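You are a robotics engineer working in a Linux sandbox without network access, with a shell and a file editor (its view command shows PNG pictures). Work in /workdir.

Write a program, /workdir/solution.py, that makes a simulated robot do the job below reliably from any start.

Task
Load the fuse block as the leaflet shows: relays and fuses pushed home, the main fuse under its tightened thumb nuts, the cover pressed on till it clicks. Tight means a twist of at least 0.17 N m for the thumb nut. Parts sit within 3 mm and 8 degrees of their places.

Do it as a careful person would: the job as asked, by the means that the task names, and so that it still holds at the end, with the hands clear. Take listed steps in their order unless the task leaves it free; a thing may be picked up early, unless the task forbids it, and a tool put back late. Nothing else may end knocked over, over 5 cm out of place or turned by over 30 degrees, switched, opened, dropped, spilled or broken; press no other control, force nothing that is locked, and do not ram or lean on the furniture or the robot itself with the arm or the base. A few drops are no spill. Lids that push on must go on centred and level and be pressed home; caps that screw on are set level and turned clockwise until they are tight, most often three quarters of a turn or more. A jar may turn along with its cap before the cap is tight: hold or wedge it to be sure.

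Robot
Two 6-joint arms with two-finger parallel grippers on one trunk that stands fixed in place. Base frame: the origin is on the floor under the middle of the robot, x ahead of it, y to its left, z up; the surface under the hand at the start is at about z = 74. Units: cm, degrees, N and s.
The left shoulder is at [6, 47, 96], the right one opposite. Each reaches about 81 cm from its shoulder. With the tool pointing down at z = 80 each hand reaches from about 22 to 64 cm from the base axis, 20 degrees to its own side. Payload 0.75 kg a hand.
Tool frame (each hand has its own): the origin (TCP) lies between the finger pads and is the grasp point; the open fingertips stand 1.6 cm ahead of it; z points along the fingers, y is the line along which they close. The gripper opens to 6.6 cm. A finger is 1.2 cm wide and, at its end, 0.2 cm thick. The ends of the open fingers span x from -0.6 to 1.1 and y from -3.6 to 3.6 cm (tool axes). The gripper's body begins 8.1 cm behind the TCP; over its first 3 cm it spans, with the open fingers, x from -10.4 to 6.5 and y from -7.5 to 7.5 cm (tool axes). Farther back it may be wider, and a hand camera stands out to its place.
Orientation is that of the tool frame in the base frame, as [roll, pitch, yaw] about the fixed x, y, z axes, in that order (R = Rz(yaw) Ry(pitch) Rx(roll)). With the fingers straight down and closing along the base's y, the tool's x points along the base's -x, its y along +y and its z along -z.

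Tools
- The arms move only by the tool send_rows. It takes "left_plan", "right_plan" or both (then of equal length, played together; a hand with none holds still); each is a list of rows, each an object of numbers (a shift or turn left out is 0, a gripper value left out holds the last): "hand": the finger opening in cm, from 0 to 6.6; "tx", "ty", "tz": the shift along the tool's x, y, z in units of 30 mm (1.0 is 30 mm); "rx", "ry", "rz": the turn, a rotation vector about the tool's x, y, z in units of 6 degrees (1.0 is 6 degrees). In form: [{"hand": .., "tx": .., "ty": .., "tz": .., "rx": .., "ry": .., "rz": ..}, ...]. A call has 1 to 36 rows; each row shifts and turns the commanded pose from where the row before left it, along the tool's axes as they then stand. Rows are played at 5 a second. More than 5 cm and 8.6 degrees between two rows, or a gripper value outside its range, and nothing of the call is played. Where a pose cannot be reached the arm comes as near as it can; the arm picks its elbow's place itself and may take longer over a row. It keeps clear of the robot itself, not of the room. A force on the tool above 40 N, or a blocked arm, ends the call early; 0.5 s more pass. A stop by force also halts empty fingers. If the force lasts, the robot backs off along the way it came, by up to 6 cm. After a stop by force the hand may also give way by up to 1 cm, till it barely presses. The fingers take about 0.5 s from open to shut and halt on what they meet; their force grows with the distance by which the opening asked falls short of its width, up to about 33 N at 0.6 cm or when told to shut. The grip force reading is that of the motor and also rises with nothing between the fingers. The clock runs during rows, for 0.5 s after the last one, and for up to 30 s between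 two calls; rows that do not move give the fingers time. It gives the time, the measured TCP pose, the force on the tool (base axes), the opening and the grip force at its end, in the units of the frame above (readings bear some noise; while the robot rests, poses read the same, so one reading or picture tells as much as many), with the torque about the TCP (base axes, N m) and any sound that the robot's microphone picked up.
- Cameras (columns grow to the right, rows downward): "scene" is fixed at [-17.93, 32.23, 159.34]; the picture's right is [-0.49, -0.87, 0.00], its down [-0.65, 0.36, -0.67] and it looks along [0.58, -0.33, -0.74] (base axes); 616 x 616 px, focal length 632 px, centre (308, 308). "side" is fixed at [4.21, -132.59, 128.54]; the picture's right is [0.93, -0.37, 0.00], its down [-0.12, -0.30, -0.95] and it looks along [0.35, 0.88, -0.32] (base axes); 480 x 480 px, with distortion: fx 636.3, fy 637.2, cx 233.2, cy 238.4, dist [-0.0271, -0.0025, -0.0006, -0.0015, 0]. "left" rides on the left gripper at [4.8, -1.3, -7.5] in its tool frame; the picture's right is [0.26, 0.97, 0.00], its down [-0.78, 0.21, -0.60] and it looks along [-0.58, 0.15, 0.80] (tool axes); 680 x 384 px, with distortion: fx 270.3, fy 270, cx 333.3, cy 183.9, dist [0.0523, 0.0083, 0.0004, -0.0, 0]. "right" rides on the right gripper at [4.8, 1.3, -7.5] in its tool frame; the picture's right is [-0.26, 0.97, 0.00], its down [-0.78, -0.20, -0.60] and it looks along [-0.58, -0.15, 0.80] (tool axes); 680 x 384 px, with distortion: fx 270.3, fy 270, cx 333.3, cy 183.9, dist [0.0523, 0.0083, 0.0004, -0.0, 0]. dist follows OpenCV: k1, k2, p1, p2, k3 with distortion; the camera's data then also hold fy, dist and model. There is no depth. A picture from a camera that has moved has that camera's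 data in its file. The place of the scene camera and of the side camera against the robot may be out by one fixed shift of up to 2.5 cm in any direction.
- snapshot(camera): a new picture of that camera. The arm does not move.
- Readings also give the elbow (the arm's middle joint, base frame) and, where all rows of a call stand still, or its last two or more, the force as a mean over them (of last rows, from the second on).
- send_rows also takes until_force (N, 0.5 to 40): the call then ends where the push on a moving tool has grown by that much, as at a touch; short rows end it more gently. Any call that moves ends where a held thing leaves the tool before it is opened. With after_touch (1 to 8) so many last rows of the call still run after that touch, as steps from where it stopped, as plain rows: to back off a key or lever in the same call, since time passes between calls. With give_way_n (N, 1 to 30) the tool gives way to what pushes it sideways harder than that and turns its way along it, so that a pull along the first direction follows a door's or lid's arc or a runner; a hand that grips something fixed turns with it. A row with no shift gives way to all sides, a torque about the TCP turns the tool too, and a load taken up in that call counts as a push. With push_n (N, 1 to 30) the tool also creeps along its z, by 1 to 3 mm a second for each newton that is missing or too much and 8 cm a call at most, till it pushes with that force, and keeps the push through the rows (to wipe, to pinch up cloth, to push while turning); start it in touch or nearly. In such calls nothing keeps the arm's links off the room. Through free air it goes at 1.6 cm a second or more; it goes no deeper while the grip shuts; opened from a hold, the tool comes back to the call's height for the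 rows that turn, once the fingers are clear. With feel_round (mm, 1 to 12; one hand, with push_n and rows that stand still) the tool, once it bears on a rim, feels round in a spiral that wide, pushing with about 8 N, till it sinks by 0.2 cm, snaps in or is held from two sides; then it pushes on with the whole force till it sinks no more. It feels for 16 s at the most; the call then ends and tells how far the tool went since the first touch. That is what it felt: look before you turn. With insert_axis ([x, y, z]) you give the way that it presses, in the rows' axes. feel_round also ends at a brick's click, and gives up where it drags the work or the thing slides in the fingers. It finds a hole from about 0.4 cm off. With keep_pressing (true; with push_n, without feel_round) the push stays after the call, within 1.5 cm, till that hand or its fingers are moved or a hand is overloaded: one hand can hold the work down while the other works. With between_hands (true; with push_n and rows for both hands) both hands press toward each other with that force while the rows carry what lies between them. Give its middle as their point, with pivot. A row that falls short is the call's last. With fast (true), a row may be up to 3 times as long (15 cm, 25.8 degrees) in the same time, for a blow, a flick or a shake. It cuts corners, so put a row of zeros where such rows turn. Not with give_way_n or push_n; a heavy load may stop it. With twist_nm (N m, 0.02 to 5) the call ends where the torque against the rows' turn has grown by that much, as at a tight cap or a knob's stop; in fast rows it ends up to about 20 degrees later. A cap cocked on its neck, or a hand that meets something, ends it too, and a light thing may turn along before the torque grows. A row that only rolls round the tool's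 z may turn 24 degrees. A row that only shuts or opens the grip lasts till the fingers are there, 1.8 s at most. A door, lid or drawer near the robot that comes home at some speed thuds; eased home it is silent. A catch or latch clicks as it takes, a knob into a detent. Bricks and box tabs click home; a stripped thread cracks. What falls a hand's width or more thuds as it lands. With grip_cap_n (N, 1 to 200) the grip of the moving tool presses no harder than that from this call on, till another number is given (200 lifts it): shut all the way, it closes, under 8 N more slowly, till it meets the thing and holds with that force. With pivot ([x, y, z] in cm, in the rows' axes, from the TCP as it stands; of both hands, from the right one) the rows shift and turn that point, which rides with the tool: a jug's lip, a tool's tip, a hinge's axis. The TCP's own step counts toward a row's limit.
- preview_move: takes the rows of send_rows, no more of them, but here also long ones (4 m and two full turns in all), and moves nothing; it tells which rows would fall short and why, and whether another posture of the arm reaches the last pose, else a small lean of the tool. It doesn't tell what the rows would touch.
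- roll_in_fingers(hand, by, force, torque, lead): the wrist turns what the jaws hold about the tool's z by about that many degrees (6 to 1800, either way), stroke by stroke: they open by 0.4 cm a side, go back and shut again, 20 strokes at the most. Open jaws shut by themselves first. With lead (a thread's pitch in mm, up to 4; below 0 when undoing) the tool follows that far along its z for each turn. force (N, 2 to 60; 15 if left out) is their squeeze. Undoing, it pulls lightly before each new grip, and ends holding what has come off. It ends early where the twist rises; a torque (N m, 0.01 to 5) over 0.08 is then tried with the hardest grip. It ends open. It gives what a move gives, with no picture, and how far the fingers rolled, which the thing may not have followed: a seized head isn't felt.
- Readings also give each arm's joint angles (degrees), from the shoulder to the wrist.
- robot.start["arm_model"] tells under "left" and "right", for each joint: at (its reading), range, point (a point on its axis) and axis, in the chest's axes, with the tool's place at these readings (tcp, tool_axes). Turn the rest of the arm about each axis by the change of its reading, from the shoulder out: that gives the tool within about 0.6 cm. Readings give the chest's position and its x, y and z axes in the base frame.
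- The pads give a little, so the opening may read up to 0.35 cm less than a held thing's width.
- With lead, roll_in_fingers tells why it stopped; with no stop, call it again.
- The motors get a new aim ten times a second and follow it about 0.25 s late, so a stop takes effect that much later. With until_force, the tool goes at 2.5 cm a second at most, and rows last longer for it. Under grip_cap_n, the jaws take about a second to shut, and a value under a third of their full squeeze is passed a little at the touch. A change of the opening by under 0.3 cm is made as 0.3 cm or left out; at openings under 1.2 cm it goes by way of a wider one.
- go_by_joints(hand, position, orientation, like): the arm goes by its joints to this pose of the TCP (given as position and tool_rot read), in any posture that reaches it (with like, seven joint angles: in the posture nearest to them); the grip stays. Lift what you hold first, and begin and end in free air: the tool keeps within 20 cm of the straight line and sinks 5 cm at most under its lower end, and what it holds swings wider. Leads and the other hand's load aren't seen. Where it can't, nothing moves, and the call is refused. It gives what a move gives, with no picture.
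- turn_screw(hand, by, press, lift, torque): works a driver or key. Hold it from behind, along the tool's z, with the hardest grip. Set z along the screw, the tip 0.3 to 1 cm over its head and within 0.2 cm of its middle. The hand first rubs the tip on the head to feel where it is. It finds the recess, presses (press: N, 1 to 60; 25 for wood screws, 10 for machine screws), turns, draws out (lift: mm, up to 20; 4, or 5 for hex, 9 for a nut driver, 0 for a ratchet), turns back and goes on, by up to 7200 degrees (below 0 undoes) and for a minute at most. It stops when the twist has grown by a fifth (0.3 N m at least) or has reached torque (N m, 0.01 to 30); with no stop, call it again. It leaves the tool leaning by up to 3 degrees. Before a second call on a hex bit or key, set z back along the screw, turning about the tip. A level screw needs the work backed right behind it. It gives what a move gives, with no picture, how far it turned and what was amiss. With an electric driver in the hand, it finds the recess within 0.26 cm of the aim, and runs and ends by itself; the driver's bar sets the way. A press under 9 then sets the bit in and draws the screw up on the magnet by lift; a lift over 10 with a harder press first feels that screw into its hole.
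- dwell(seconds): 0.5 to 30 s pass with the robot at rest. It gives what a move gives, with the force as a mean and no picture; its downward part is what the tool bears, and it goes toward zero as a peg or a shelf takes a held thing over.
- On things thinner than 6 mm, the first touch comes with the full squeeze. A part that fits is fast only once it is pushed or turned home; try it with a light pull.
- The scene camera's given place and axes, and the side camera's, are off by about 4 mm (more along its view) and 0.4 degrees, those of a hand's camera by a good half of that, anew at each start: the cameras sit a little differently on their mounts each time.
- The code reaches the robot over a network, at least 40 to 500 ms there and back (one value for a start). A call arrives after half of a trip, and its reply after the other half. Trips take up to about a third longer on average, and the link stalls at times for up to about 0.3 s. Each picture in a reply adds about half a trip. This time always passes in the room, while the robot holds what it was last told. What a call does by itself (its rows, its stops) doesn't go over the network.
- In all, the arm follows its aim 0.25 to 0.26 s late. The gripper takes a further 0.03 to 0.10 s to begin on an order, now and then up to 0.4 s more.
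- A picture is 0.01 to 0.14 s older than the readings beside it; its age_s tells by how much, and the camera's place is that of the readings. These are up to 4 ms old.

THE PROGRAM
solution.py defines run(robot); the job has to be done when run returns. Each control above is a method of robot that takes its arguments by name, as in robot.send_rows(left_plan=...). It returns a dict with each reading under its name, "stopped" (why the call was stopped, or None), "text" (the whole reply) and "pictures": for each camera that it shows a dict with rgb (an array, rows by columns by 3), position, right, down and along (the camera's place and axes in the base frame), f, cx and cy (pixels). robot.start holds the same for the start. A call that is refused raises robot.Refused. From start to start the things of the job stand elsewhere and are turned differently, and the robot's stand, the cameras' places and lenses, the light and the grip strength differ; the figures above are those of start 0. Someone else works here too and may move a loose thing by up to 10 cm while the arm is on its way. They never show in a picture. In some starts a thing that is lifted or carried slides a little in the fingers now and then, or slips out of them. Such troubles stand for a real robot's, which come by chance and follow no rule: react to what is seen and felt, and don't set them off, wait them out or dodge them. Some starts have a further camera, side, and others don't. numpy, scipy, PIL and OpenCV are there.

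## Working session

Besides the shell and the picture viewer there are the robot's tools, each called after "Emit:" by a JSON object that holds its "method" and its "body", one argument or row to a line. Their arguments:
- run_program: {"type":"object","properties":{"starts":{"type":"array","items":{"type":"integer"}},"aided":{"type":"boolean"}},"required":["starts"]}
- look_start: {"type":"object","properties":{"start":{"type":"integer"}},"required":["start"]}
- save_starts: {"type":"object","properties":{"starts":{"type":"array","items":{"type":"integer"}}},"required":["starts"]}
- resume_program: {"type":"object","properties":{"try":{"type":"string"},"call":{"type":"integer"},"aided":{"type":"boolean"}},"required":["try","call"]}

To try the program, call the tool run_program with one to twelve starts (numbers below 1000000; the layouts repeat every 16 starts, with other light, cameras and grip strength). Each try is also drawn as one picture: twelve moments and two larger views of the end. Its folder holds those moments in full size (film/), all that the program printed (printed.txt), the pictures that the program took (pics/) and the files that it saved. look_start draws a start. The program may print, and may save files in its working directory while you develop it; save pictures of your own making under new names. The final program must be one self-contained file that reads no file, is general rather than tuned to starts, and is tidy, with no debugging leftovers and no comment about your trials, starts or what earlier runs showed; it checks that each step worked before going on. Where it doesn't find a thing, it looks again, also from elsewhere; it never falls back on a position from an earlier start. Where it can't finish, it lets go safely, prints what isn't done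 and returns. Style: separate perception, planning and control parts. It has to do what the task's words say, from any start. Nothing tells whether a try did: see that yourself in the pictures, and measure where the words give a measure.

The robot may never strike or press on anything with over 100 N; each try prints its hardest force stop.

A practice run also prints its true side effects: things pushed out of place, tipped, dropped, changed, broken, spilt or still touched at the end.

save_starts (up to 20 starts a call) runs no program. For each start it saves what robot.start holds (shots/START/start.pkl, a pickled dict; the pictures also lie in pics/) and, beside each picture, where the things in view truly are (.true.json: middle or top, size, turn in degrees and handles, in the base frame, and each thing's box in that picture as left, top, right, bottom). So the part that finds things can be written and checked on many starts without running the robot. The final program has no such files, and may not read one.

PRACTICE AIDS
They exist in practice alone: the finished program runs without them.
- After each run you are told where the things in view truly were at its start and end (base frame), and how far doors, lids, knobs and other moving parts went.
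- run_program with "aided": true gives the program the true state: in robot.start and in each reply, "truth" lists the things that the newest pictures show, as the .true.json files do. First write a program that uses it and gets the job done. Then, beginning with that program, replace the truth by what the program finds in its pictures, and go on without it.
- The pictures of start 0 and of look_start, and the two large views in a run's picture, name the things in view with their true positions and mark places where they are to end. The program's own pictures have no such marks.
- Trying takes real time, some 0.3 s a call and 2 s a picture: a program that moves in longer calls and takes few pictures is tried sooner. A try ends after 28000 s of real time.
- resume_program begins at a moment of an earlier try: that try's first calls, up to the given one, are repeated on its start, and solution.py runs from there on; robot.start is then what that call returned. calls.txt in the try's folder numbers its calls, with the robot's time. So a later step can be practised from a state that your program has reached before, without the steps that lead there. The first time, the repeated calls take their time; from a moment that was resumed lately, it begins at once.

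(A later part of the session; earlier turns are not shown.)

```bash
cd /workdir; python3 -c "
import json,glob
for s in range(16):
    seen={}
    for f in glob.glob(f'shots/{s}/pics/*.true.json'):
        d=json.load(open(f))
        ks=set(d.keys())
        for t in d['things']:
            seen[(t['name'],tuple(t.get('centre',t.get('top',[]))))]={k:v for k,v in t.items() if k!='box'}
    print(s,ks,sorted(set(k[0] for k in seen)))
    for k,t in seen.items():
        if k[0] not in('maxi fuse','small relay') : print('   ',t)
" | head -120
```

```text
0 {'things', 'time_s'} ['large relay', 'main fuse', 'maxi fuse', 'small relay']
    {'name': 'main fuse', 'centre': [53.6, -22.5, 74.7], 'size': [1.9, 7.0, 1.4], 'yaw': -109.0, 'tilt': 0, 'foot_top_z': [74.0, 75.4]}
    {'name': 'large relay', 'centre': [47.0, 34.6, 76.5], 'size': [2.8, 2.8, 3.6], 'yaw': 91.0, 'tilt': 0, 'foot_top_z': [74.7, 78.3]}
    {'name': 'large relay', 'centre': [47.0, 40.1, 76.5], 'size': [2.8, 2.8, 3.6], 'yaw': 91.0, 'tilt': 0, 'foot_top_z': [74.7, 78.3]}
    {'name': 'large relay', 'centre': [47.1, 29.1, 76.5], 'size': [2.8, 2.8, 3.6], 'yaw': 91.0, 'tilt': 0, 'foot_top_z': [74.7, 78.3]}
1 {'things', 'time_s'} ['large relay', 'main fuse', 'maxi fuse', 'small relay']
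    {'name': 'main fuse', 'centre': [51.8, -22.1, 74.7], 'size': [1.9, 7.0, 1.4], 'yaw': -61.0, 'tilt': 0, 'foot_top_z': [74.0, 75.4]}
    {'name': 'large relay', 'centre': [53.3, 36.2, 76.5], 'size': [2.8, 2.8, 3.6], 'yaw': 83.0, 'tilt': 0, 'foot_top_z': [74.7, 78.3]}
    {'name': 'large relay', 'centre': [54.0, 41.7, 76.5], 'size': [2.8, 2.8, 3.6], 'yaw': 83.0, 'tilt': 0, 'foot_top_z': [74.7, 78.3]}
    {'name': 'large relay', 'centre': [52.6, 30.8, 76.5], 'size': [2.8, 2.8, 3.6], 'yaw': 83.0, 'tilt': 0, 'foot_top_z': [74.7, 78.3]}
2 {'things', 'time_s'} ['large relay', 'main fuse', 'maxi fuse', 'small relay']
    {'name': 'main fuse', 'centre': [54.9, -21.7, 74.7], 'size': [1.9, 7.0, 1.4], 'yaw': -110.0, 'tilt': 0, 'foot_top_z': [74.0, 75.4]}
    {'name': 'large relay', 'centre': [50.9, 38.3, 76.5], 'size': [2.8, 2.8, 3.6], 'yaw': 122.0, 'tilt': 0, 'foot_top_z': [74.7, 78.3]}
    {'name': 'large relay', 'centre': [47.9, 43.0, 76.5], 'size': [2.8, 2.8, 3.6], 'yaw': 122.0, 'tilt': 0, 'foot_top_z': [74.7, 78.3]}
    {'name': 'large relay', 'centre': [53.8, 33.7, 76.5], 'size': [2.8, 2.8, 3.6], 'yaw': 122.0, 'tilt': 0, 'foot_top_z': [74.7, 78.3]}
3 {'things', 'time_s'} ['large relay', 'main fuse', 'maxi fuse', 'small relay']
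    {'name': 'main fuse', 'centre': [42.7, -24.7, 74.7], 'size': [1.9, 7.0, 1.4], 'yaw': -105.0, 'tilt': 0, 'foot_top_z': [74.0, 75.4]}
    {'name': 'large relay', 'centre': [39.8, 31.1, 76.5], 'size': [2.8, 2.8, 3.6], 'yaw': 92.0, 'tilt': 0, 'foot_top_z': [74.7, 78.3]}
    {'name': 'large relay', 'centre': [39.6, 36.6, 76.5], 'size': [2.8, 2.8, 3.6], 'yaw': 92.0, 'tilt': 0, 'foot_top_z': [74.7, 78.3]}
    {'name': 'large relay', 'centre': [39.9, 25.6, 76.5], 'size': [2.8, 2.8, 3.6], 'yaw': 92.0, 'tilt': 0, 'foot_top_z': [74.7, 78.3]}
4 {'things', 'time_s'} ['large relay', 'main fuse', 'maxi fuse', 'small relay']
    {'name': 'main fuse', 'centre': [48.2, -24.9, 74.7], 'size': [1.9, 7.0, 1.4], 'yaw': -63.0, 'tilt': 0, 'foot_top_z': [74.0, 75.4]}
    {'name': 'large relay', 'centre': [55.8, 31.8, 76.5], 'size': [2.8, 2.8, 3.6], 'yaw': 81.0, 'tilt': 0, 'foot_top_z': [74.7, 78.3]}
    {'name': 'large relay', 'centre': [56.7, 37.2, 76.5], 'size': [2.8, 2.8, 3.6], 'yaw': 81.0, 'tilt': 0, 'foot_top_z': [74.7, 78.3]}
    {'name': 'large relay', 'centre': [54.9, 26.4, 76.5], 'size': [2.8, 2.8, 3.6], 'yaw': 81.0, 'tilt': 0, 'foot_top_z': [74.7, 78.3]}
5 {'things', 'time_s'} ['large relay', 'main fuse', 'maxi fuse', 'small relay']
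    {'name': 'main fuse', 'centre': [33.1, -10.9, 74.7], 'size': [1.9, 7.0, 1.4], 'yaw': -63.0, 'tilt': 0, 'foot_top_z': [74.0, 75.4]}
    {'name': 'large relay', 'centre': [60.5, 35.6, 76.5], 'size': [2.8, 2.8, 3.6], 'yaw': 82.0, 'tilt': 0, 'foot_top_z': [74.7, 78.3]}
    {'name': 'large relay', 'centre': [61.3, 41.0, 76.5], 'size': [2.8, 2.8, 3.6], 'yaw': 82.0, 'tilt': 0, 'foot_top_z': [74.7, 78.3]}
    {'name': 'large relay', 'centre': [59.7, 30.1, 76.5], 'size': [2.8, 2.8, 3.6], 'yaw': 82.0, 'tilt': 0, 'foot_top_z': [74.7, 78.3]}
6 {'things', 'time_s'} ['large relay', 'main fuse', 'maxi fuse', 'small relay']
    {'name': 'main fuse', 'centre': [31.5, -12.6, 74.7], 'size': [1.9, 7.0, 1.4], 'yaw': -75.0, 'tilt': 0, 'foot_top_z': [74.0, 75.4]}
    {'name': 'large relay', 'centre': [49.3, 31.1, 76.5], 'size': [2.8, 2.8, 3.6], 'yaw': 69.0, 'tilt': 0, 'foot_top_z': [74.7, 78.3]}
    {'name': 'large relay', 'centre': [51.2, 36.3, 76.5], 'size': [2.8, 2.8, 3.6], 'yaw': 69.0, 'tilt': 0, 'foot_top_z': [74.7, 78.3]}
    {'name': 'large relay', 'centre': [47.3, 26.0, 76.5], 'size': [2.8, 2.8, 3.6], 'yaw': 69.0, 'tilt': 0, 'foot_top_z': [74.7, 78.3]}
7 {'things', 'time_s'} ['large relay', 'main fuse', 'maxi fuse', 'small relay']
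    {'name': 'main fuse', 'centre': [38.1, -23.4, 74.7], 'size': [1.9, 7.0, 1.4], 'yaw': -78.0, 'tilt': 0, 'foot_top_z': [74.0, 75.4]}
    {'name': 'large relay', 'centre': [57.8, 34.0, 76.5], 'size': [2.8, 2.8, 3.6], 'yaw': 107.0, 'tilt': 0, 'foot_top_z': [74.7, 78.3]}
    {'name': 'large relay', 'centre': [56.1, 39.3, 76.5], 'size': [2.8, 2.8, 3.6], 'yaw': 107.0, 'tilt': 0, 'foot_top_z': [74.7, 78.3]}
    {'name': 'large relay', 'centre': [59.4, 28.8, 76.5], 'size': [2.8, 2.8, 3.6], 'yaw': 107.0, 'tilt': 0, 'foot_top_z': [74.7, 78.3]}
8 {'things', 'time_s'} ['large relay', 'main fuse', 'maxi fuse', 'small relay']
    {'name': 'main fuse', 'centre': [44.3, -23.5, 74.7], 'size': [1.9, 7.0, 1.4], 'yaw': -75.0, 'tilt': 0, 'foot_top_z': [74.0, 75.4]}
    {'name': 'large relay', 'centre': [40.2, 34.0, 76.5], 'size': [2.8, 2.8, 3.6], 'yaw': 99.0, 'tilt': 0, 'foot_top_z': [74.7, 78.3]}
    {'name': 'large relay', 'centre': [39.3, 39.4, 76.5], 'size': [2.8, 2.8, 3.6], 'yaw': 99.0, 'tilt': 0, 'foot_top_z': [74.7, 78.3]}
    {'name': 'large relay', 'centre': [41.0, 28.6, 76.5], 'size': [2.8, 2.8, 3.6], 'yaw': 99.0, 'tilt': 0, 'foot_top_z': [74.7, 78.3]}
9 {'things', 'time_s'} ['large relay', 'main fuse', 'maxi fuse', 'small relay']
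    {'name': 'main fuse', 'centre': [41.6, -25.7, 74.7], 'size': [1.9, 7.0, 1.4], 'yaw': -86.0, 'tilt': 0, 'foot_top_z': [74.0, 75.4]}
    {'name': 'large relay', 'centre': [43.9, 32.4, 76.5], 'size': [2.8, 2.8, 3.6], 'yaw': 97.0, 'tilt': 0, 'foot_top_z': [74.7, 78.3]}
    {'name': 'large relay', 'centre': [43.3, 37.8, 76.5], 'size': [2.8, 2.8, 3.6], 'yaw': 97.0, 'tilt': 0, 'foot_top_z': [74.7, 78.3]}
    {'name': 'large relay', 'centre': [44.6, 26.9, 76.5], 'size': [2.8, 2.8, 3.6], 'yaw': 97.0, 'tilt': 0, 'foot_top_z': [74.7, 78.3]}
10 {'things', 'time_s'} ['large relay', 'main fuse', 'maxi fuse', 'small relay']
    {'name': 'main fuse', 'centre': [29.8, -14.4, 74.7], 'size': [1.9, 7.0, 1.4], 'yaw': -89.0, 'tilt': 0, 'foot_top_z': [74.0, 75.4]}
    {'name': 'large relay', 'centre': [47.6, 33.6, 76.5], 'size': [2.8, 2.8, 3.6], 'yaw': 94.0, 'tilt': 0, 'foot_top_z': [74.7, 78.3]}
    {'name': 'large relay', 'centre': [47.2, 39.1, 76.5], 'size': [2.8, 2.8, 3.6], 'yaw': 94.0, 'tilt': 0, 'foot_top_z': [74.7, 78.3]}
    {'name': 'large relay', 'centre': [48.0, 28.1, 76.5], 'size': [2.8, 2.8, 3.6], 'yaw': 94.0, 'tilt': 0, 'foot_top_z': [74.7, 78.3]}
11 {'things', 'time_s'} ['large relay', 'main fuse', 'maxi fuse', 'small relay']
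    {'name': 'main fuse', 'centre': [39.0, -24.8, 74.7], 'size': [1.9, 7.0, 1.4], 'yaw': -107.0, 'tilt': 0, 'foot_top_z': [74.0, 75.4]}
    {'name': 'large relay', 'centre': [51.6, 31.7, 76.5], 'size': [2.8, 2.8, 3.6], 'yaw': 93.0, 'tilt': 0, 'foot_top_z': [74.7, 78.3]}
    {'name': 'large relay', 'centre': [51.3, 37.2, 76.5], 'size': [2.8, 2.8, 3.6], 'yaw': 93.0, 'tilt': 0, 'foot_top_z': [74.7, 78.3]}
    {'name': 'large relay', 'centre': [51.9, 26.2, 76.5], 'size': [2.8, 2.8, 3.6], 'yaw': 93.0, 'tilt': 0, 'foot_top_z': [74.7, 78.3]}
12 {'things', 'time_s'} ['large relay', 'main fuse', 'maxi fuse', 'small relay']
    {'name': 'main fuse', 'centre': [41.2, -20.8, 74.7], 'size': [1.9, 7.0, 1.4], 'yaw': -94.0, 'tilt': 0, 'foot_top_z': [74.0, 75.4]}
    {'name': 'large relay', 'centre': [45.9, 38.3, 76.5], 'size': [2.8, 2.8, 3.6], 'yaw': 114.0, 'tilt': 0, 'foot_top_z': [74.7, 78.3]}
    {'name': 'large relay', 'centre': [43.7, 43.3, 76.5], 'size': [2.8, 2.8, 3.6], 'yaw': 114.0, 'tilt': 0, 'foot_top_z': [74.7, 78.3]}
    {'name': 'large relay', 'centre': [48.1, 33.3, 76.5], 'size': [2.8, 2.8, 3.6], 'yaw': 114.0, 'tilt': 0, 'foot_top_z': [74.7, 78.3]}
13 {'things', 'time_s'} ['large relay', 'main fuse', 'maxi fuse', 'small relay']
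    {'name': 'main fuse', 'centre': [30.0, -10.9, 74.7], 'size': [1.9, 7.0, 1.4], 'yaw': -107.0, 'tilt': 0, 'foot_top_z': [74.0, 75.4]}
    {'name': 'large relay', 'centre': [43.3, 36.5, 76.5], 'size': [2.8, 2.8, 3.6], 'yaw': 117.0, 'tilt': 0, 'foot_top_z': [74.7, 78.3]}
    {'name': 'large relay', 'centre': [40.8, 41.4, 76.5], 'size': [2.8, 2.8, 3.6], 'yaw': 117.0, 'tilt': 0, 'foot_top_z': [74.7, 78.3]}
    {'name': 'large relay', 'centre': [45.8, 31.6, 76.5], 'size': [2.8, 2.8, 3.6], 'yaw': 117.0, 'tilt': 0, 'foot_top_z': [74.7, 78.3]}
14 {'things', 'time_s'} ['large relay', 'main fuse', 'maxi fuse', 'small relay']
    {'name': 'main fuse', 'centre': [53.8, -26.7, 74.7], 'size': [1.9, 7.0, 1.4], 'yaw': -81.0, 'tilt': 0, 'foot_top_z': [74.0, 75.4]}
    {'name': 'large relay', 'centre': [43.6, 34.3, 76.5], 'size': [2.8, 2.8, 3.6], 'yaw': 95.0, 'tilt': 0, 'foot_top_z': [74.7, 78.3]}
    {'name': 'large relay', 'centre': [43.2, 39.8, 76.5], 'size': [2.8, 2.8, 3.6], 'yaw': 95.0, 'tilt': 0, 'foot_top_z': [74.7, 78.3]}
    {'name': 'large relay', 'centre': [44.1, 28.9, 76.5], 'size': [2.8, 2.8, 3.6], 'yaw': 95.0, 'tilt': 0, 'foot_top_z': [74.7, 78.3]}
15 {'things', 'time_s'} ['large relay', 'main fuse', 'maxi fuse', 'small relay']
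    {'name': 'main fuse', 'centre': [30.9, -20.7, 74.7], 'size': [1.9, 7.0, 1.4], 'yaw': -112.0, 'tilt': 0, 'foot_top_z': [74.0, 75.4]}
    {'name': 'large relay', 'centre': [54.2, 36.0, 76.5], 'size': [2.8, 2.8, 3.6], 'yaw': 100.0, 'tilt': 0, 'foot_top_z': [74.7, 78.3]}
    {'name': 'large relay', 'centre': [53.3, 41.5, 76.5], 'size': [2.8, 2.8, 3.6], 'yaw': 100.0, 'tilt': 0, 'foot_top_z': [74.7, 78.3]}
    {'name': 'large relay', 'centre': [55.1, 30.6, 76.5], 'size': [2.8, 2.8, 3.6], 'yaw': 100.0, 'tilt': 0, 'foot_top_z': [74.7, 78.3]}
```

View /workdir/runs/002_start5/pics/000_scene.png

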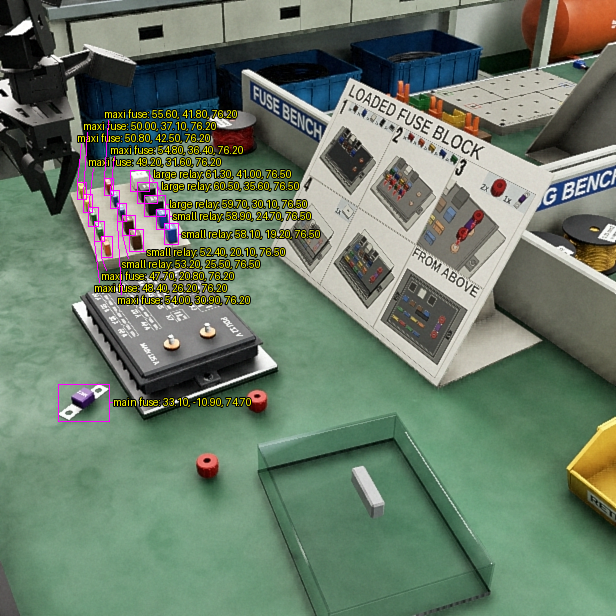

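```bash
cd /workdir; python3 -c "
import pickle, cv2, numpy as np
d=pickle.load(open('shots/5/start.pkl','rb'))
im=d['pictures']['scene']['rgb'][:,:,::-1]
cv2.imwrite('/tmp/a.png',cv2.resize(im[70:400,260:560],None,fx=4,fy=4,interpolation=cv2.INTER_CUBIC))
"
```

```text
(no output)
```

View /tmp/a.png

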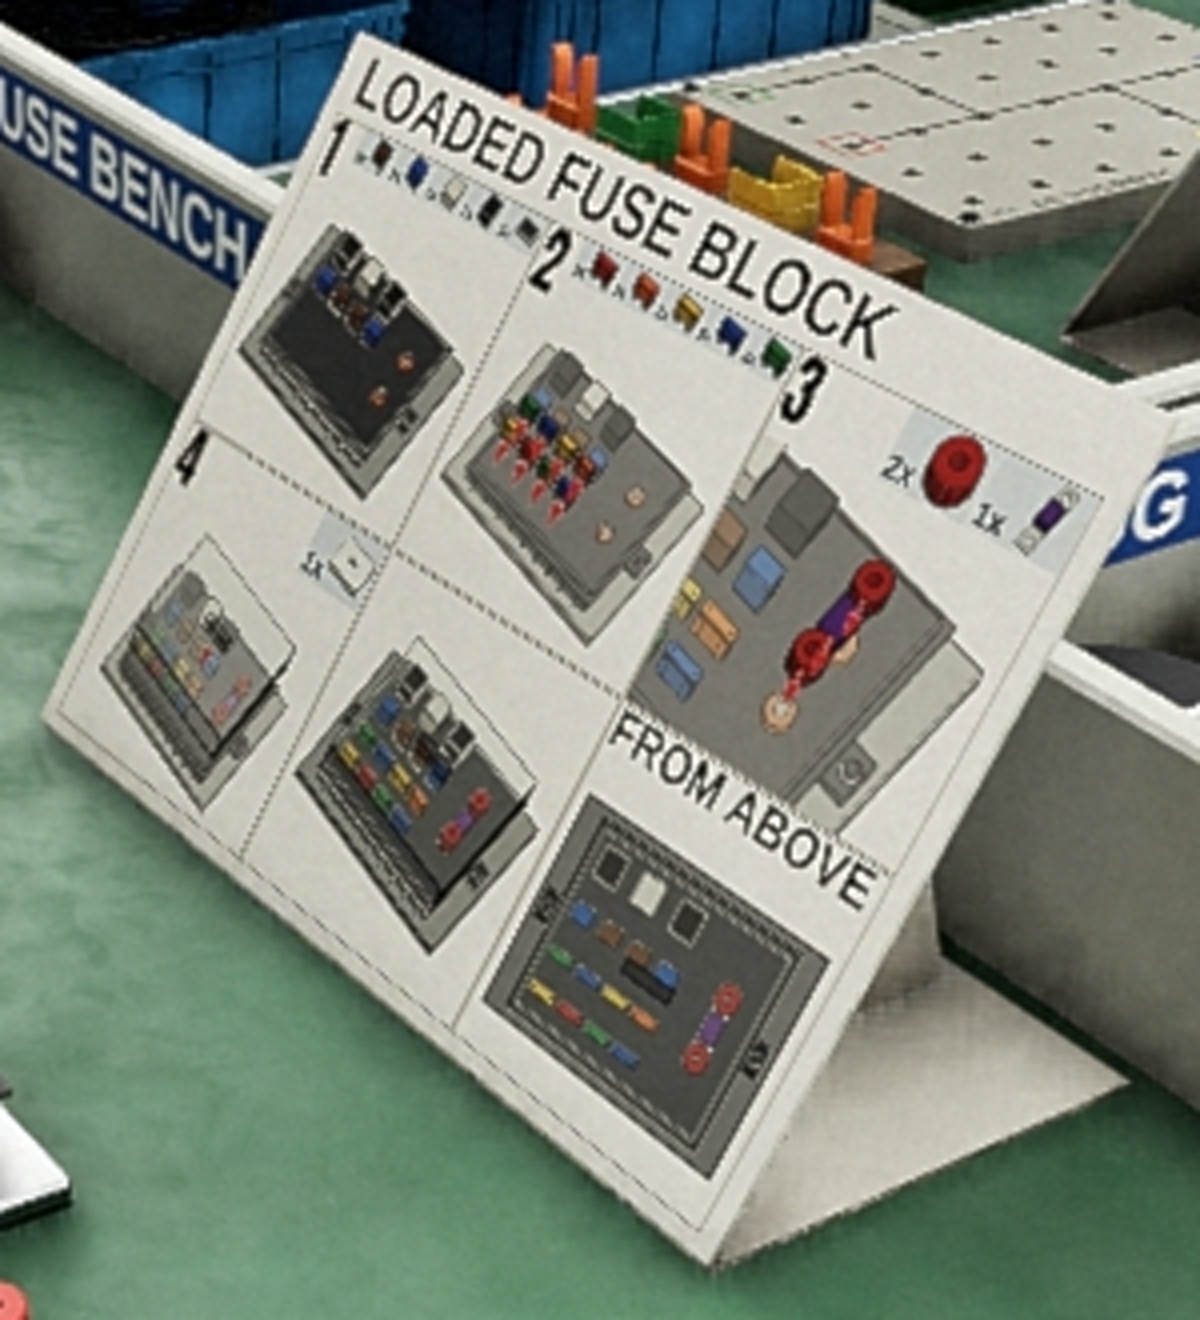

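```bash
mkdir -p /workdir/dev; cd /workdir; cat > dev/base.py <<'EOF'
import numpy as np, cv2, pickle
from scipy.spatial.transform import Rotation as Rot

def rot_rpy(rpy): return Rot.from_euler('xyz', rpy, degrees=True).as_matrix()
def down(yaw=0.0, pitch=0.0, roll=0.0):
    return Rot.from_euler('z', yaw, degrees=True).as_matrix() @ Rot.from_euler('y', pitch, degrees=True).as_matrix() @ Rot.from_euler('x', roll, degrees=True).as_matrix() @ np.diag([-1., 1., -1.])
def pose(r, h): return np.array(r[h + '_position'], float), rot_rpy(r[h + '_tool_rot'])
def rows_between(p0, R0, p1, R1, step=4.0, turn=8.0, hand=None):
    rv = Rot.from_matrix(R0.T @ R1).as_rotvec()
    n = int(max(1, np.ceil(np.linalg.norm(p1 - p0) / step), np.ceil(np.degrees(np.linalg.norm(rv)) / turn)))
    rows = []
    for i in range(n):
        Ri = R0 @ Rot.from_rotvec(rv * i / n).as_matrix()
        t = Ri.T @ (p1 - p0) / n / 3.0
        w = np.degrees(rv) / n / 6.0
        row = dict(tx=t[0], ty=t[1], tz=t[2], rx=w[0], ry=w[1], rz=w[2])
        row = {k: float(v) for k, v in row.items()}
        if hand is not None: row['hand'] = hand
        rows.append(row)
    return rows
EOF
cat dev/base.py > solution.py; cat >> solution.py <<'EOF'
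import time
def run(robot):
    log = []
    st = {'r': robot.start}
    def go(h, p, R, **k):
        p0, R0 = pose(st['r'], h)
        t=time.time()
        r = robot.send_rows(**{h + '_plan': rows_between(p0, R0, np.array(p, float), R, hand=k.get('hand')) + [{}]*2})
        st['r'] = r
        print('GO', h, p, '->', r[h+'_position'], r[h+'_tool_rot'], r[h+'_force'], r['clock'], r['stopped'], list(r['pictures']), time.time()-t)
        log.append(r)
        return r
    def snap(c):
        t=time.time()
        r = robot.snapshot(camera=c)
        print('SNAP', c, list(r.keys()), time.time()-t)
        log.append(r)
        return r
    r = go('right', [35, -35, 100], down(0))
    print(r['text'])
    r=snap('right'); print(r['text'])
    go('left', [38, 0, 95], down(0)); 
    go('left', [42, 0, 90], down(0,20));
    go('left', [42, 2, 86], down(0)); 
    go('left', [46, 2, 84], down(0)); 
    go('left', [42, -5, 84], down(0)); 
    go('left', [42, 0, 95], down(0,-30));
    go('left', [48, 0, 95], down(0,-30));
    go('left', [40, 28, 95], down(0));
    go('left', [40, 28, 86], down(0));
    for i in range(3):
        r = robot.send_rows(left_plan=[{}]); print(r['left_position'], r['left_tool_rot'], r['clock'])
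    for i in range(8):
        r = robot.send_rows(left_plan=[{'ty':0.1/3}]); print(r['left_position'], r['left_tool_rot'], r['clock'])
    for i in range(8):
        r = robot.send_rows(left_plan=[{'ty':-0.1/3}]); print(r['left_position'], r['left_tool_rot'], r['clock'])
    go('left', [40, 28, 100], down(0));
    go('right', [44, -28, 90], down(0));
    go('right', [44, -45, 95], down(0));
    pickle.dump(log, open('log.pkl', 'wb'))
EOF
```

```text
(no output)
```

Emit:
{"method": "run_program", "body": {
  "starts": [0],
  "aided": true
}}

```text
start 0: the program ran to its end; ended at 45 s after 33 calls; force stops 0; side effects: none; picture: runs/003_start0/film.png
truly, at the start (base frame, cm): main fuse middle [53.6, -22.5, 74.7], turned -109.0 degrees; large relay middle [47.0, 34.6, 76.5], turned 91.0 degrees; large relay middle [47.0, 40.1, 76.5], turned 91.0 degrees; large relay middle [47.1, 29.1, 76.5], turned 91.0 degrees; small relay middle [47.1, 23.6, 76.5], turned 91.0 degrees; small relay middle [41.4, 18.0, 76.5], turned 91.0 degrees; small relay middle [41.3, 23.5, 76.5], turned 91.0 degrees; small relay middle [47.2, 18.1, 76.5], turned 91.0 degrees; maxi fuse middle [36.5, 29.0, 76.2], turned 91.0 degrees; maxi fuse middle [41.2, 34.5, 76.2], turned 91.0 degrees; maxi fuse middle [36.4, 40.0, 76.2], turned 91.0 degrees; maxi fuse middle [36.6, 18.0, 76.2], turned 91.0 degrees; maxi fuse middle [36.4, 34.5, 76.2], turned 91.0 degrees; maxi fuse middle [41.2, 40.0, 76.2], turned 91.0 degrees; maxi fuse middle [36.5, 23.5, 76.2], turned 91.0 degrees; maxi fuse middle [41.3, 29.0, 76.2], turned 91.0 degrees
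truly, at the end (base frame, cm): main fuse middle [53.6, -22.5, 74.7], turned -109.0 degrees; large relay middle [47.0, 34.6, 76.5], turned 91.0 degrees; large relay middle [47.0, 40.1, 76.5], turned 91.0 degrees; large relay middle [47.1, 29.1, 76.5], turned 91.0 degrees; small relay middle [47.1, 23.6, 76.5], turned 91.0 degrees; small relay middle [41.4, 18.0, 76.5], turned 91.0 degrees; small relay middle [41.3, 23.5, 76.5], turned 91.0 degrees; small relay middle [47.2, 18.1, 76.5], turned 91.0 degrees; maxi fuse middle [36.5, 29.0, 76.2], turned 91.0 degrees; maxi fuse middle [41.2, 34.5, 76.2], turned 91.0 degrees; maxi fuse middle [36.4, 40.0, 76.2], turned 91.0 degrees; maxi fuse middle [36.6, 18.0, 76.2], turned 91.0 degrees; maxi fuse middle [36.4, 34.5, 76.2], turned 91.0 degrees; maxi fuse middle [41.2, 40.0, 76.2], turned 91.0 degrees; maxi fuse middle [36.5, 23.5, 76.2], turned 91.0 degrees; maxi fuse middle [41.3, 29.0, 76.2], turned 91.0 degrees
position: [-0.0, 0.01, 96.0]
chest axes: [[1.0, 0.0, 0.0], [0.0, 1.0, 0.0], [0.0, 0.0, 1.0]]
SNAP right ['stopped', 'text', 'taken', 'truth', 'pictures'] 0.7926948070526123
taken
GO left [38, 0, 95] -> [37.96, 0.16, 95.0] [179.7, -0.1, 179.9] [-15.0, 21.3, -5.5] 5.3 None [] 1.2795848846435547
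GO left [42, 0, 90] -> [38.93, 0.16, 94.35] [-179.4, -2.7, -179.8] [0.4, -2.3, 3.7] 6.3 None [] 0.7615938186645508
GO left [42, 2, 86] -> [41.91, 1.92, 85.78] [179.4, -1.1, 179.8] [4.3, -4.5, 2.7] 8.1 None [] 0.9214110374450684
GO left [46, 2, 84] -> [45.95, 2.18, 83.91] [-180.0, 0.1, -179.8] [2.7, -3.3, 0.7] 9.8 None [] 0.8684265613555908
GO left [42, -5, 84] -> [45.85, 1.95, 84.24] [-179.7, 0.3, -179.9] [-5.7, 5.6, 1.7] 10.8 None [] 0.5805602073669434
GO left [42, 0, 95] -> [41.28, -0.05, 93.52] [178.8, 29.2, 179.0] [11.9, -22.5, -0.3] 12.9 None [] 1.219196081161499
GO left [48, 0, 95] -> [48.23, 0.21, 96.48] [-178.8, 30.9, -179.0] [-14.6, 20.2, -4.2] 14.6 None [] 0.8499457836151123
GO left [40, 28, 95] -> [40.44, 27.53, 94.31] [-179.9, -0.2, -179.8] [12.1, -7.3, -2.6] 17.4 None [] 1.4140241146087646
GO left [40, 28, 86] -> [40.04, 27.94, 87.04] [-179.5, 0.6, 180.0] [2.1, -2.3, 5.2] 19.2 None [] 1.1389718055725098
[40.03, 27.95, 87.01] [-179.5, 0.5, 180.0] 20.2
[40.02, 27.96, 86.99] [-179.5, 0.5, 180.0] 21.2
[40.0, 27.96, 86.98] [-179.5, 0.5, 180.0] 22.2
[39.91, 28.05, 86.85] [-179.6, 0.3, 179.9] 23.2
[39.77, 28.22, 86.7] [-179.7, 0.2, 179.9] 24.2
[39.77, 28.4, 86.6] [-179.7, 0.1, -180.0] 25.2
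[39.77, 28.45, 86.59] [-179.7, 0.1, -180.0] 26.2
[39.79, 28.51, 86.54] [-179.7, 0.0, 180.0] 27.2
[39.73, 28.74, 86.46] [-179.8, -0.1, 180.0] 28.2
[39.64, 28.91, 86.37] [-179.9, -0.3, -180.0] 29.2
[39.61, 29.01, 86.27] [180.0, -0.4, 180.0] 30.2
[39.63, 29.02, 86.27] [-179.9, -0.4, 180.0] 31.2
[39.6, 28.99, 86.27] [-179.9, -0.4, 180.0] 32.2
[39.56, 28.94, 86.27] [-179.9, -0.4, 180.0] 33.3
[39.5, 28.83, 86.29] [-179.9, -0.3, 179.7] 34.3
[39.45, 28.72, 86.28] [-179.9, -0.3, 179.6] 35.3
[39.45, 28.7, 86.29] [-179.9, -0.3, 179.6] 36.3
[39.39, 28.55, 86.33] [-179.9, -0.3, 179.6] 37.4
[39.34, 28.44, 86.32] [-179.9, -0.3, 179.6] 38.4
GO left [40, 28, 100] -> [39.51, 28.26, 98.46] [179.6, -1.5, 179.4] [-0.5, 0.0, -6.6] 40.4 None [] 1.0519723892211914
GO right [44, -28, 90] -> [43.95, -28.27, 90.19] [179.9, -0.5, -180.0] [-9.4, -4.7, 0.4] 42.4 None [] 1.1723227500915527
GO right [44, -45, 95] -> [44.26, -44.64, 94.64] [179.7, 0.0, 179.7] [11.6, 0.0, -2.1] 44.6 None [] 1.2210843563079834
```

```bash
cd /workdir; ls -R runs/003_start0 | head -40; cat runs/003_start0/calls.txt | head -20; python3 -c "
import pickle
L=pickle.load(open('runs/003_start0/log.pkl','rb'))
for r in L[:8]:
    print('-----'); print(r['text']); print([k for k in r])
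"
```

```text
runs/003_start0:
calls.txt
film
film.png
log.pkl
pics
printed.txt
solution.py

runs/003_start0/film:
00_0s.png
01_5s.png
02_5s.png
03_11s.png
04_17s.png
05_23s.png
06_23s.png
07_29s.png
08_34s.png
09_40s.png
10_40s.png
11_45s.png

runs/003_start0/pics:
000_left.json
000_left.png
000_right.json
000_right.png
000_scene.json
000_scene.png
000_side.json
000_side.png
002_right.json
002_right.png
1 2.5 s send_rows
2 2.8 s snapshot
3 5.3 s send_rows
4 6.3 s send_rows
5 8.1 s send_rows
6 9.8 s send_rows
7 10.8 s send_rows
8 12.9 s send_rows
9 14.6 s send_rows
10 17.4 s send_rows
11 19.2 s send_rows
12 20.2 s send_rows
13 21.2 s send_rows
14 22.2 s send_rows
15 23.2 s send_rows
16 24.2 s send_rows
17 25.2 s send_rows
18 26.2 s send_rows
19 27.2 s send_rows
20 28.2 s send_rows
-----
clock: 2.5
left_position: [35.48, 22.0, 101.57]
left_tool_rot: [179.3, -0.7, 179.9]
left_force: [1.2, -0.3, 1.1]
left_mean force: [0.66, -0.87, 0.31]
left_moment: [-0.11, 0.04, 0.01]
left_finger_gap: 6.6
left_grasp_force: 0.1
left_joint angles: [40.3, 6.3, 0.0, 90.6, 0.0, 84.0, 40.2]
left_elbow: [12.98, 41.01, 125.21]
right_position: [34.82, -34.86, 99.9]
right_tool_rot: [179.9, -0.6, -179.8]
right_force: [8.9, 5.0, 3.1]
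right_mean force: [9.98, 3.99, 2.26]
right_moment: [-0.23, 0.19, -0.01]
right_finger_gap: 6.6
right_grasp_force: 0.2
right_joint angles: [22.6, -7.1, 0.0, 109.9, 0.3, 77.7, 22.3]
right_elbow: [7.99, -46.21, 126.53]
right joints allow a turn about the tool's z of: [150.0, -190.0]
chest position: [-0.0, 0.01, 96.0]
chest axes: [[1.0, 0.0, 0.0], [0.0, 1.0, 0.0], [0.0, 0.0, 1.0]]
['stopped', 'text', 'clock', 'left_position', 'left_tool_rot', 'left_force', 'left_mean force', 'left_moment', 'left_finger_gap', 'left_grasp_force', 'left_joint angles', 'left_elbow', 'right_position', 'right_tool_rot', 'right_force', 'right_mean force', 'right_moment', 'right_finger_gap', 'right_grasp_force', 'right_joint angles', 'right_elbow', "right joints allow a turn about the tool's z of", 'chest position', 'chest axes', 'truth', 'pictures']
-----
taken
['stopped', 'text', 'taken', 'truth', 'pictures']
-----
clock: 5.3
left_position: [37.96, 0.16, 95.0]
left_tool_rot: [179.7, -0.1, 179.9]
left_force: [-15.0, 21.3, -5.5]
left_mean force: [-12.1, 18.15, -4.9]
left_moment: [-0.34, -0.1, -0.04]
left_finger_gap: 6.6
left_grasp_force: 0.1
left_joint angles: [55.7, 51.8, 0.0, 28.5, -0.1, 100.0, 55.6]
left_elbow: [21.4, 24.5, 109.9]
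right_position: [34.8, -34.88, 99.89]
right_tool_rot: [179.9, -0.6, -179.8]
right_force: [8.7, 3.9, 1.6]
right_mean force: [9.0, 4.06, 1.75]
right_moment: [-0.15, 0.2, 0.01]
right_finger_gap: 6.6
right_grasp_force: 0.0
right_joint angles: [22.6, -7.2, 0.0, 110.0, 0.3, 77.7, 22.3]
right_elbow: [7.99, -46.21, 126.53]
left joints allow a turn about the tool's z of: [230.0, -120.0]
chest position: [-0.0, 0.01, 96.0]
chest axes: [[1.0, 0.0, 0.0], [0.0, 1.0, 0.0], [0.0, 0.0, 1.0]]
['stopped', 'text', 'clock', 'left_position', 'left_tool_rot', 'left_force', 'left_mean force', 'left_moment', 'left_finger_gap', 'left_grasp_force', 'left_joint angles', 'left_elbow', 'right_position', 'right_tool_rot', 'right_force', 'right_mean force', 'right_moment', 'right_finger_gap', 'right_grasp_force', 'right_joint angles', 'right_elbow', "left joints allow a turn about the tool's z of", 'chest position', 'chest axes', 'truth', 'pictures']
-----
clock: 6.3
left_position: [38.93, 0.16, 94.35]
left_tool_rot: [-179.4, -2.7, -179.8]
left_force: [0.4, -2.3, 3.7]
left_moment: [0.03, -0.15, 0.06]
left_finger_gap: 6.6
left_grasp_force: 0.1
left_joint angles: [54.0, 57.4, 0.0, 18.9, 2.7, 104.8, 54.9]
left_elbow: [22.7, 23.99, 107.2]
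left hand out of reach, approached as far as the arm can: row 1 (row 1: the arm is stretched; short by 1.0 cm and 3.0 degrees)
right_position: [34.79, -34.89, 99.88]
right_tool_rot: [179.9, -0.6, -179.8]
right_force: [9.0, 3.0, 2.0]
right_moment: [-0.2, 0.14, 0.0]
right_finger_gap: 6.6
right_grasp_force: 0.1
right_joint angles: [22.6, -7.2, 0.0, 110.0, 0.3, 77.7, 22.3]
right_elbow: [7.99, -46.21, 126.53]
left joints allow a turn about the tool's z of: [230.0, -120.0]
chest position: [-0.0, 0.01, 96.0]
chest axes: [[1.0, 0.0, 0.0], [0.0, 1.0, 0.0], [0.0, 0.0, 1.0]]
['stopped', 'text', 'clock', 'left_position', 'left_tool_rot', 'left_force', 'left_moment', 'left_finger_gap', 'left_grasp_force', 'left_joint angles', 'left_elbow', 'left hand out of reach, approached as far as the arm can', 'right_position', 'right_tool_rot', 'right_force', 'right_moment', 'right_finger_gap', 'right_grasp_force', 'right_joint angles', 'right_elbow', "left joints allow a turn about the tool's z of", 'chest position', 'chest axes', 'truth', 'pictures']
-----
clock: 8.1
left_position: [41.91, 1.92, 85.78]
left_tool_rot: [179.4, -1.1, 179.8]
left_force: [4.3, -4.5, 2.7]
left_mean force: [6.76, -8.18, 2.75]
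left_moment: [0.16, 0.28, 0.04]
left_finger_gap: 6.6
left_grasp_force: 0.1
left_joint angles: [51.3, 55.7, 0.0, 38.6, 0.5, 86.9, 51.0]
left_elbow: [23.59, 25.11, 107.98]
right_position: [34.77, -34.89, 99.88]
right_tool_rot: [179.9, -0.6, -179.8]
right_force: [7.9, 2.3, 0.3]
right_mean force: [7.13, 3.57, 1.01]
right_moment: [-0.18, 0.14, -0.01]
right_finger_gap: 6.6
right_grasp_force: 0.1
right_joint angles: [22.6, -7.2, 0.0, 110.1, 0.3, 77.7, 22.3]
right_elbow: [7.99, -46.21, 126.53]
left joints allow a turn about the tool's z of: [220.0, -120.0]
chest position: [-0.0, 0.01, 96.0]
chest axes: [[1.0, 0.0, 0.0], [0.0, 1.0, 0.0], [0.0, 0.0, 1.0]]
['stopped', 'text', 'clock', 'left_position', 'left_tool_rot', 'left_force', 'left_mean force', 'left_moment', 'left_finger_gap', 'left_grasp_force', 'left_joint angles', 'left_elbow', 'right_position', 'right_tool_rot', 'right_force', 'right_mean force', 'right_moment', 'right_finger_gap', 'right_grasp_force', 'right_joint angles', 'right_elbow', "left joints allow a turn about the tool's z of", 'chest position', 'chest axes', 'truth', 'pictures']
-----
clock: 9.8
left_position: [45.95, 2.18, 83.91]
left_tool_rot: [-180.0, 0.1, -179.8]
left_force: [2.7, -3.3, 0.7]
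left_mean force: [-4.71, 5.27, 0.92]
left_moment: [0.3, 0.19, 0.02]
left_finger_gap: 6.6
left_grasp_force: 0.0
left_joint angles: [48.3, 69.7, 0.0, 14.4, 0.0, 95.9, 48.5]
left_elbow: [26.11, 24.39, 100.81]
right_position: [34.75, -34.89, 99.89]
right_tool_rot: [179.9, -0.6, -179.8]
right_force: [6.2, 3.3, 0.6]
right_mean force: [7.15, 3.26, 1.39]
right_moment: [-0.14, 0.13, 0.0]
right_finger_gap: 6.6
right_grasp_force: 0.1
right_joint angles: [22.6, -7.2, 0.0, 110.1, 0.4, 77.7, 22.3]
right_elbow: [7.99, -46.21, 126.53]
left joints allow a turn about the tool's z of: [220.0, -120.0]
chest position: [-0.0, 0.01, 96.0]
chest axes: [[1.0, 0.0, 0.0], [0.0, 1.0, 0.0], [0.0, 0.0, 1.0]]
['stopped', 'text', 'clock', 'left_position', 'left_tool_rot', 'left_force', 'left_mean force', 'left_moment', 'left_finger_gap', 'left_grasp_force', 'left_joint angles', 'left_elbow', 'right_position', 'right_tool_rot', 'right_force', 'right_mean force', 'right_moment', 'right_finger_gap', 'right_grasp_force', 'right_joint angles', 'right_elbow', "left joints allow a turn about the tool's z of", 'chest position', 'chest axes', 'truth', 'pictures']
-----
clock: 10.8
left_position: [45.85, 1.95, 84.24]
left_tool_rot: [-179.7, 0.3, -179.9]
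left_force: [-5.7, 5.6, 1.7]
left_moment: [-0.23, -0.3, 0.0]
left_finger_gap: 6.6
left_grasp_force: 0.1
left_joint angles: [48.5, 69.5, 0.0, 14.2, 0.0, 95.9, 48.5]
left_elbow: [26.0, 24.4, 100.89]
left hand out of reach, approached as far as the arm can: row 1 (row 1: joint 2 at its end (1 is at the shoulder); short by 2.5 cm and 0.0 degrees)
right_position: [34.74, -34.89, 99.89]
right_tool_rot: [179.9, -0.6, -179.8]
right_force: [6.1, 3.4, 0.7]
right_moment: [-0.1, 0.09, 0.03]
right_finger_gap: 6.6
right_grasp_force: 0.0
right_joint angles: [22.6, -7.3, 0.0, 110.1, 0.4, 77.7, 22.3]
right_elbow: [7.99, -46.21, 126.53]
left joints allow a turn about the tool's z of: [220.0, -120.0]
chest position: [-0.0, 0.01, 96.0]
chest axes: [[1.0, 0.0, 0.0], [0.0, 1.0, 0.0], [0.0, 0.0, 1.0]]
['stopped', 'text', 'clock', 'left_position', 'left_tool_rot', 'left_force', 'left_moment', 'left_finger_gap', 'left_grasp_force', 'left_joint angles', 'left_elbow', 'left hand out of reach, approached as far as the arm can', 'right_position', 'right_tool_rot', 'right_force', 'right_moment', 'right_finger_gap', 'right_grasp_force', 'right_joint angles', 'right_elbow', "left joints allow a turn about the tool's z of", 'chest position', 'chest axes', 'truth', 'pictures']
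-----
clock: 12.9
left_position: [41.28, -0.05, 93.52]
left_tool_rot: [178.8, 29.2, 179.0]
left_force: [11.9, -22.5, -0.3]
left_mean force: [11.02, -21.17, 0.85]
left_moment: [0.24, 0.29, 0.15]
left_finger_gap: 6.6
left_grasp_force: 0.0
left_joint angles: [61.6, 40.5, 0.0, 57.1, -27.5, 70.5, 67.5]
left_elbow: [17.4, 25.88, 114.91]
right_position: [34.73, -34.9, 99.89]
right_tool_rot: [179.9, -0.6, -179.9]
right_force: [6.3, 2.1, 0.1]
right_mean force: [5.71, 2.73, 0.65]
right_moment: [-0.14, 0.09, 0.04]
right_finger_gap: 6.6
right_grasp_force: 0.1
right_joint angles: [22.6, -7.3, 0.0, 110.1, 0.4, 77.7, 22.3]
right_elbow: [7.9, -46.2, 126.5]
left joints allow a turn about the tool's z of: [240.0, -100.0]
chest position: [-0.0, 0.01, 96.0]
chest axes: [[1.0, 0.0, 0.0], [0.0, 1.0, 0.0], [0.0, 0.0, 1.0]]
['stopped', 'text', 'clock', 'left_position', 'left_tool_rot', 'left_force', 'left_mean force', 'left_moment', 'left_finger_gap', 'left_grasp_force', 'left_joint angles', 'left_elbow', 'right_position', 'right_tool_rot', 'right_force', 'right_mean force', 'right_moment', 'right_finger_gap', 'right_grasp_force', 'right_joint angles', 'right_elbow', "left joints allow a turn about the tool's z of", 'chest position', 'chest axes', 'truth', 'pictures']
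```

View /workdir/runs/003_start0/film.png

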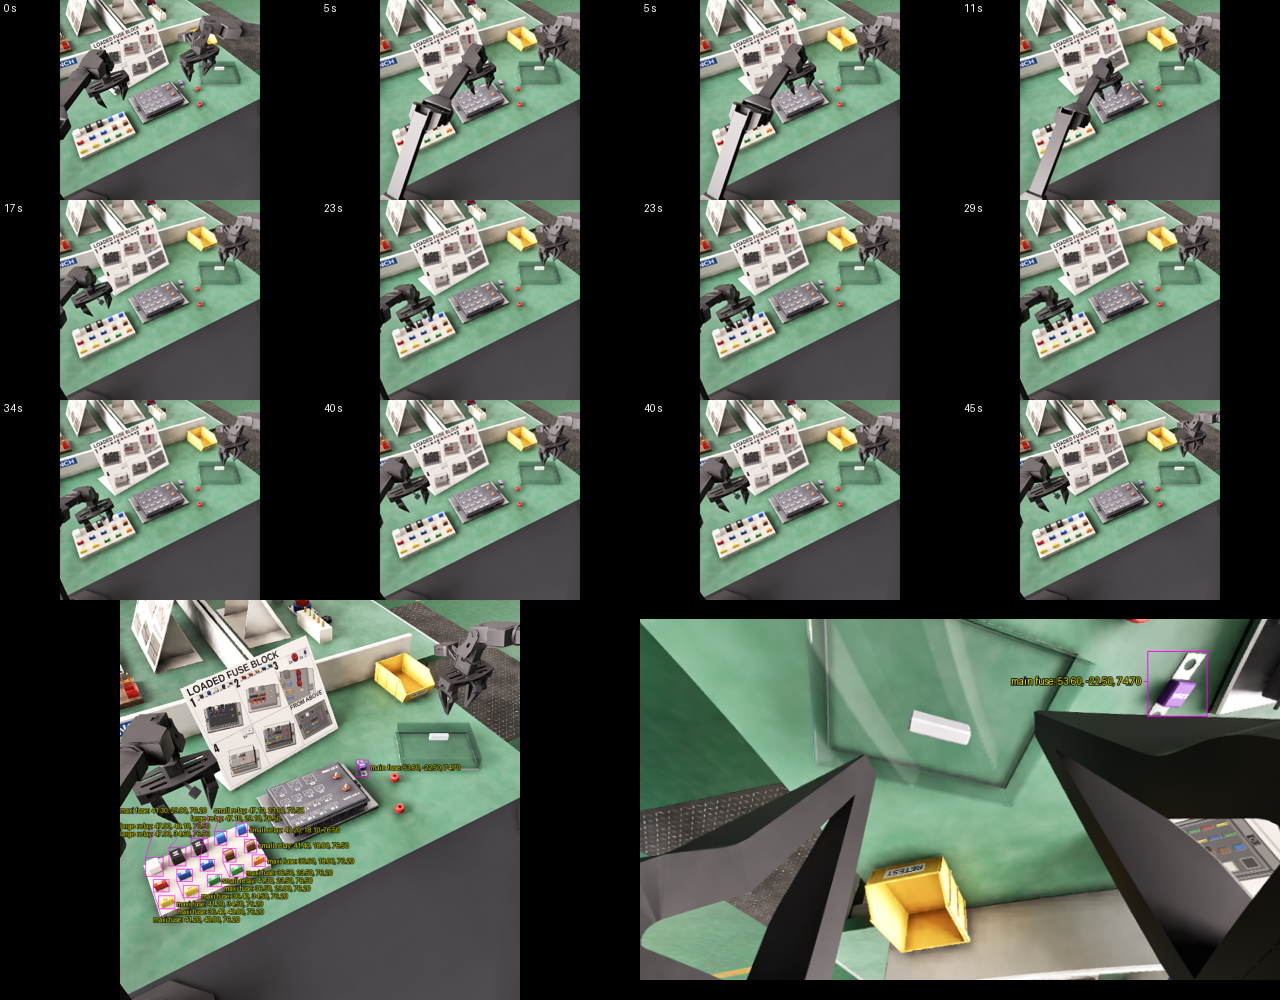

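```bash
cd /workdir; cat > dev/viz.py <<'EOF'
import numpy as np, cv2, pickle
def project(pic, P):
    P=np.asarray(P,float)
    R=np.array([pic['right'],pic['down'],pic['along']],float)
    c=(P-np.array(pic['position']))@R.T
    x=c[...,0]/c[...,2]; y=c[...,1]/c[...,2]
    if 'dist' in pic:
        k1,k2,p1,p2,k3=pic['dist']; r2=x*x+y*y; g=1+r2*(k1+r2*(k2+r2*k3))
        x,y=x*g+2*p1*x*y+p2*(r2+2*x*x), y*g+p1*(r2+2*y*y)+2*p2*x*y
    u=pic['f']*x+pic['cx']; v=pic.get('fy',pic['f'])*y+pic['cy']
    u=np.where(c[...,2]>0,u,-1e4)
    return np.stack([u,v],-1)
def ortho(pic,z,x0,x1,y0,y1,res):
    xs=np.arange(x1,x0,-res); ys=np.arange(y1,y0,-res)
    X,Y=np.meshgrid(xs,ys,indexing='ij')
    uv=project(pic,np.stack([X,Y,np.full_like(X,z)],-1)).astype(np.float32)
    return cv2.remap(pic['rgb'],uv[...,0],uv[...,1],cv2.INTER_CUBIC)
EOF
python3 -c "
import sys; sys.path.insert(0,'dev')
from viz import *
ims=[]
for s in range(16):
    d=pickle.load(open(f'shots/{s}/start.pkl','rb'))
    res=0.16
    im=ortho(d['pictures']['scene'],77,20,75,-62,52,res)[:,:,::-1].copy()
    px=lambda x,y:(int((52-y)/res),int((75-x)/res))
    for sh in (47,-47):
        cv2.circle(im,px(6,sh),int(60/res),(0,0,255),1)
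    for x in range(20,80,10): cv2.line(im,px(x,52),px(x,49),(0,255,255)); cv2.putText(im,str(x),px(x,49),0,0.4,(0,255,255))
    for y in range(-60,60,10): cv2.line(im,px(20,y),px(22,y),(0,255,255)); cv2.putText(im,str(y),px(22,y),0,0.4,(0,255,255))
    cv2.putText(im,str(s),(50,40),0,1.3,(0,0,255),3)
    ims.append(im)
for k in range(2):
    a=ims[8*k:8*k+8]
    cv2.imwrite(f'/tmp/m{k}.png',np.vstack([np.hstack(a[2*i:2*i+2]) for i in range(4)]))
"
```

```text
(no output)
```

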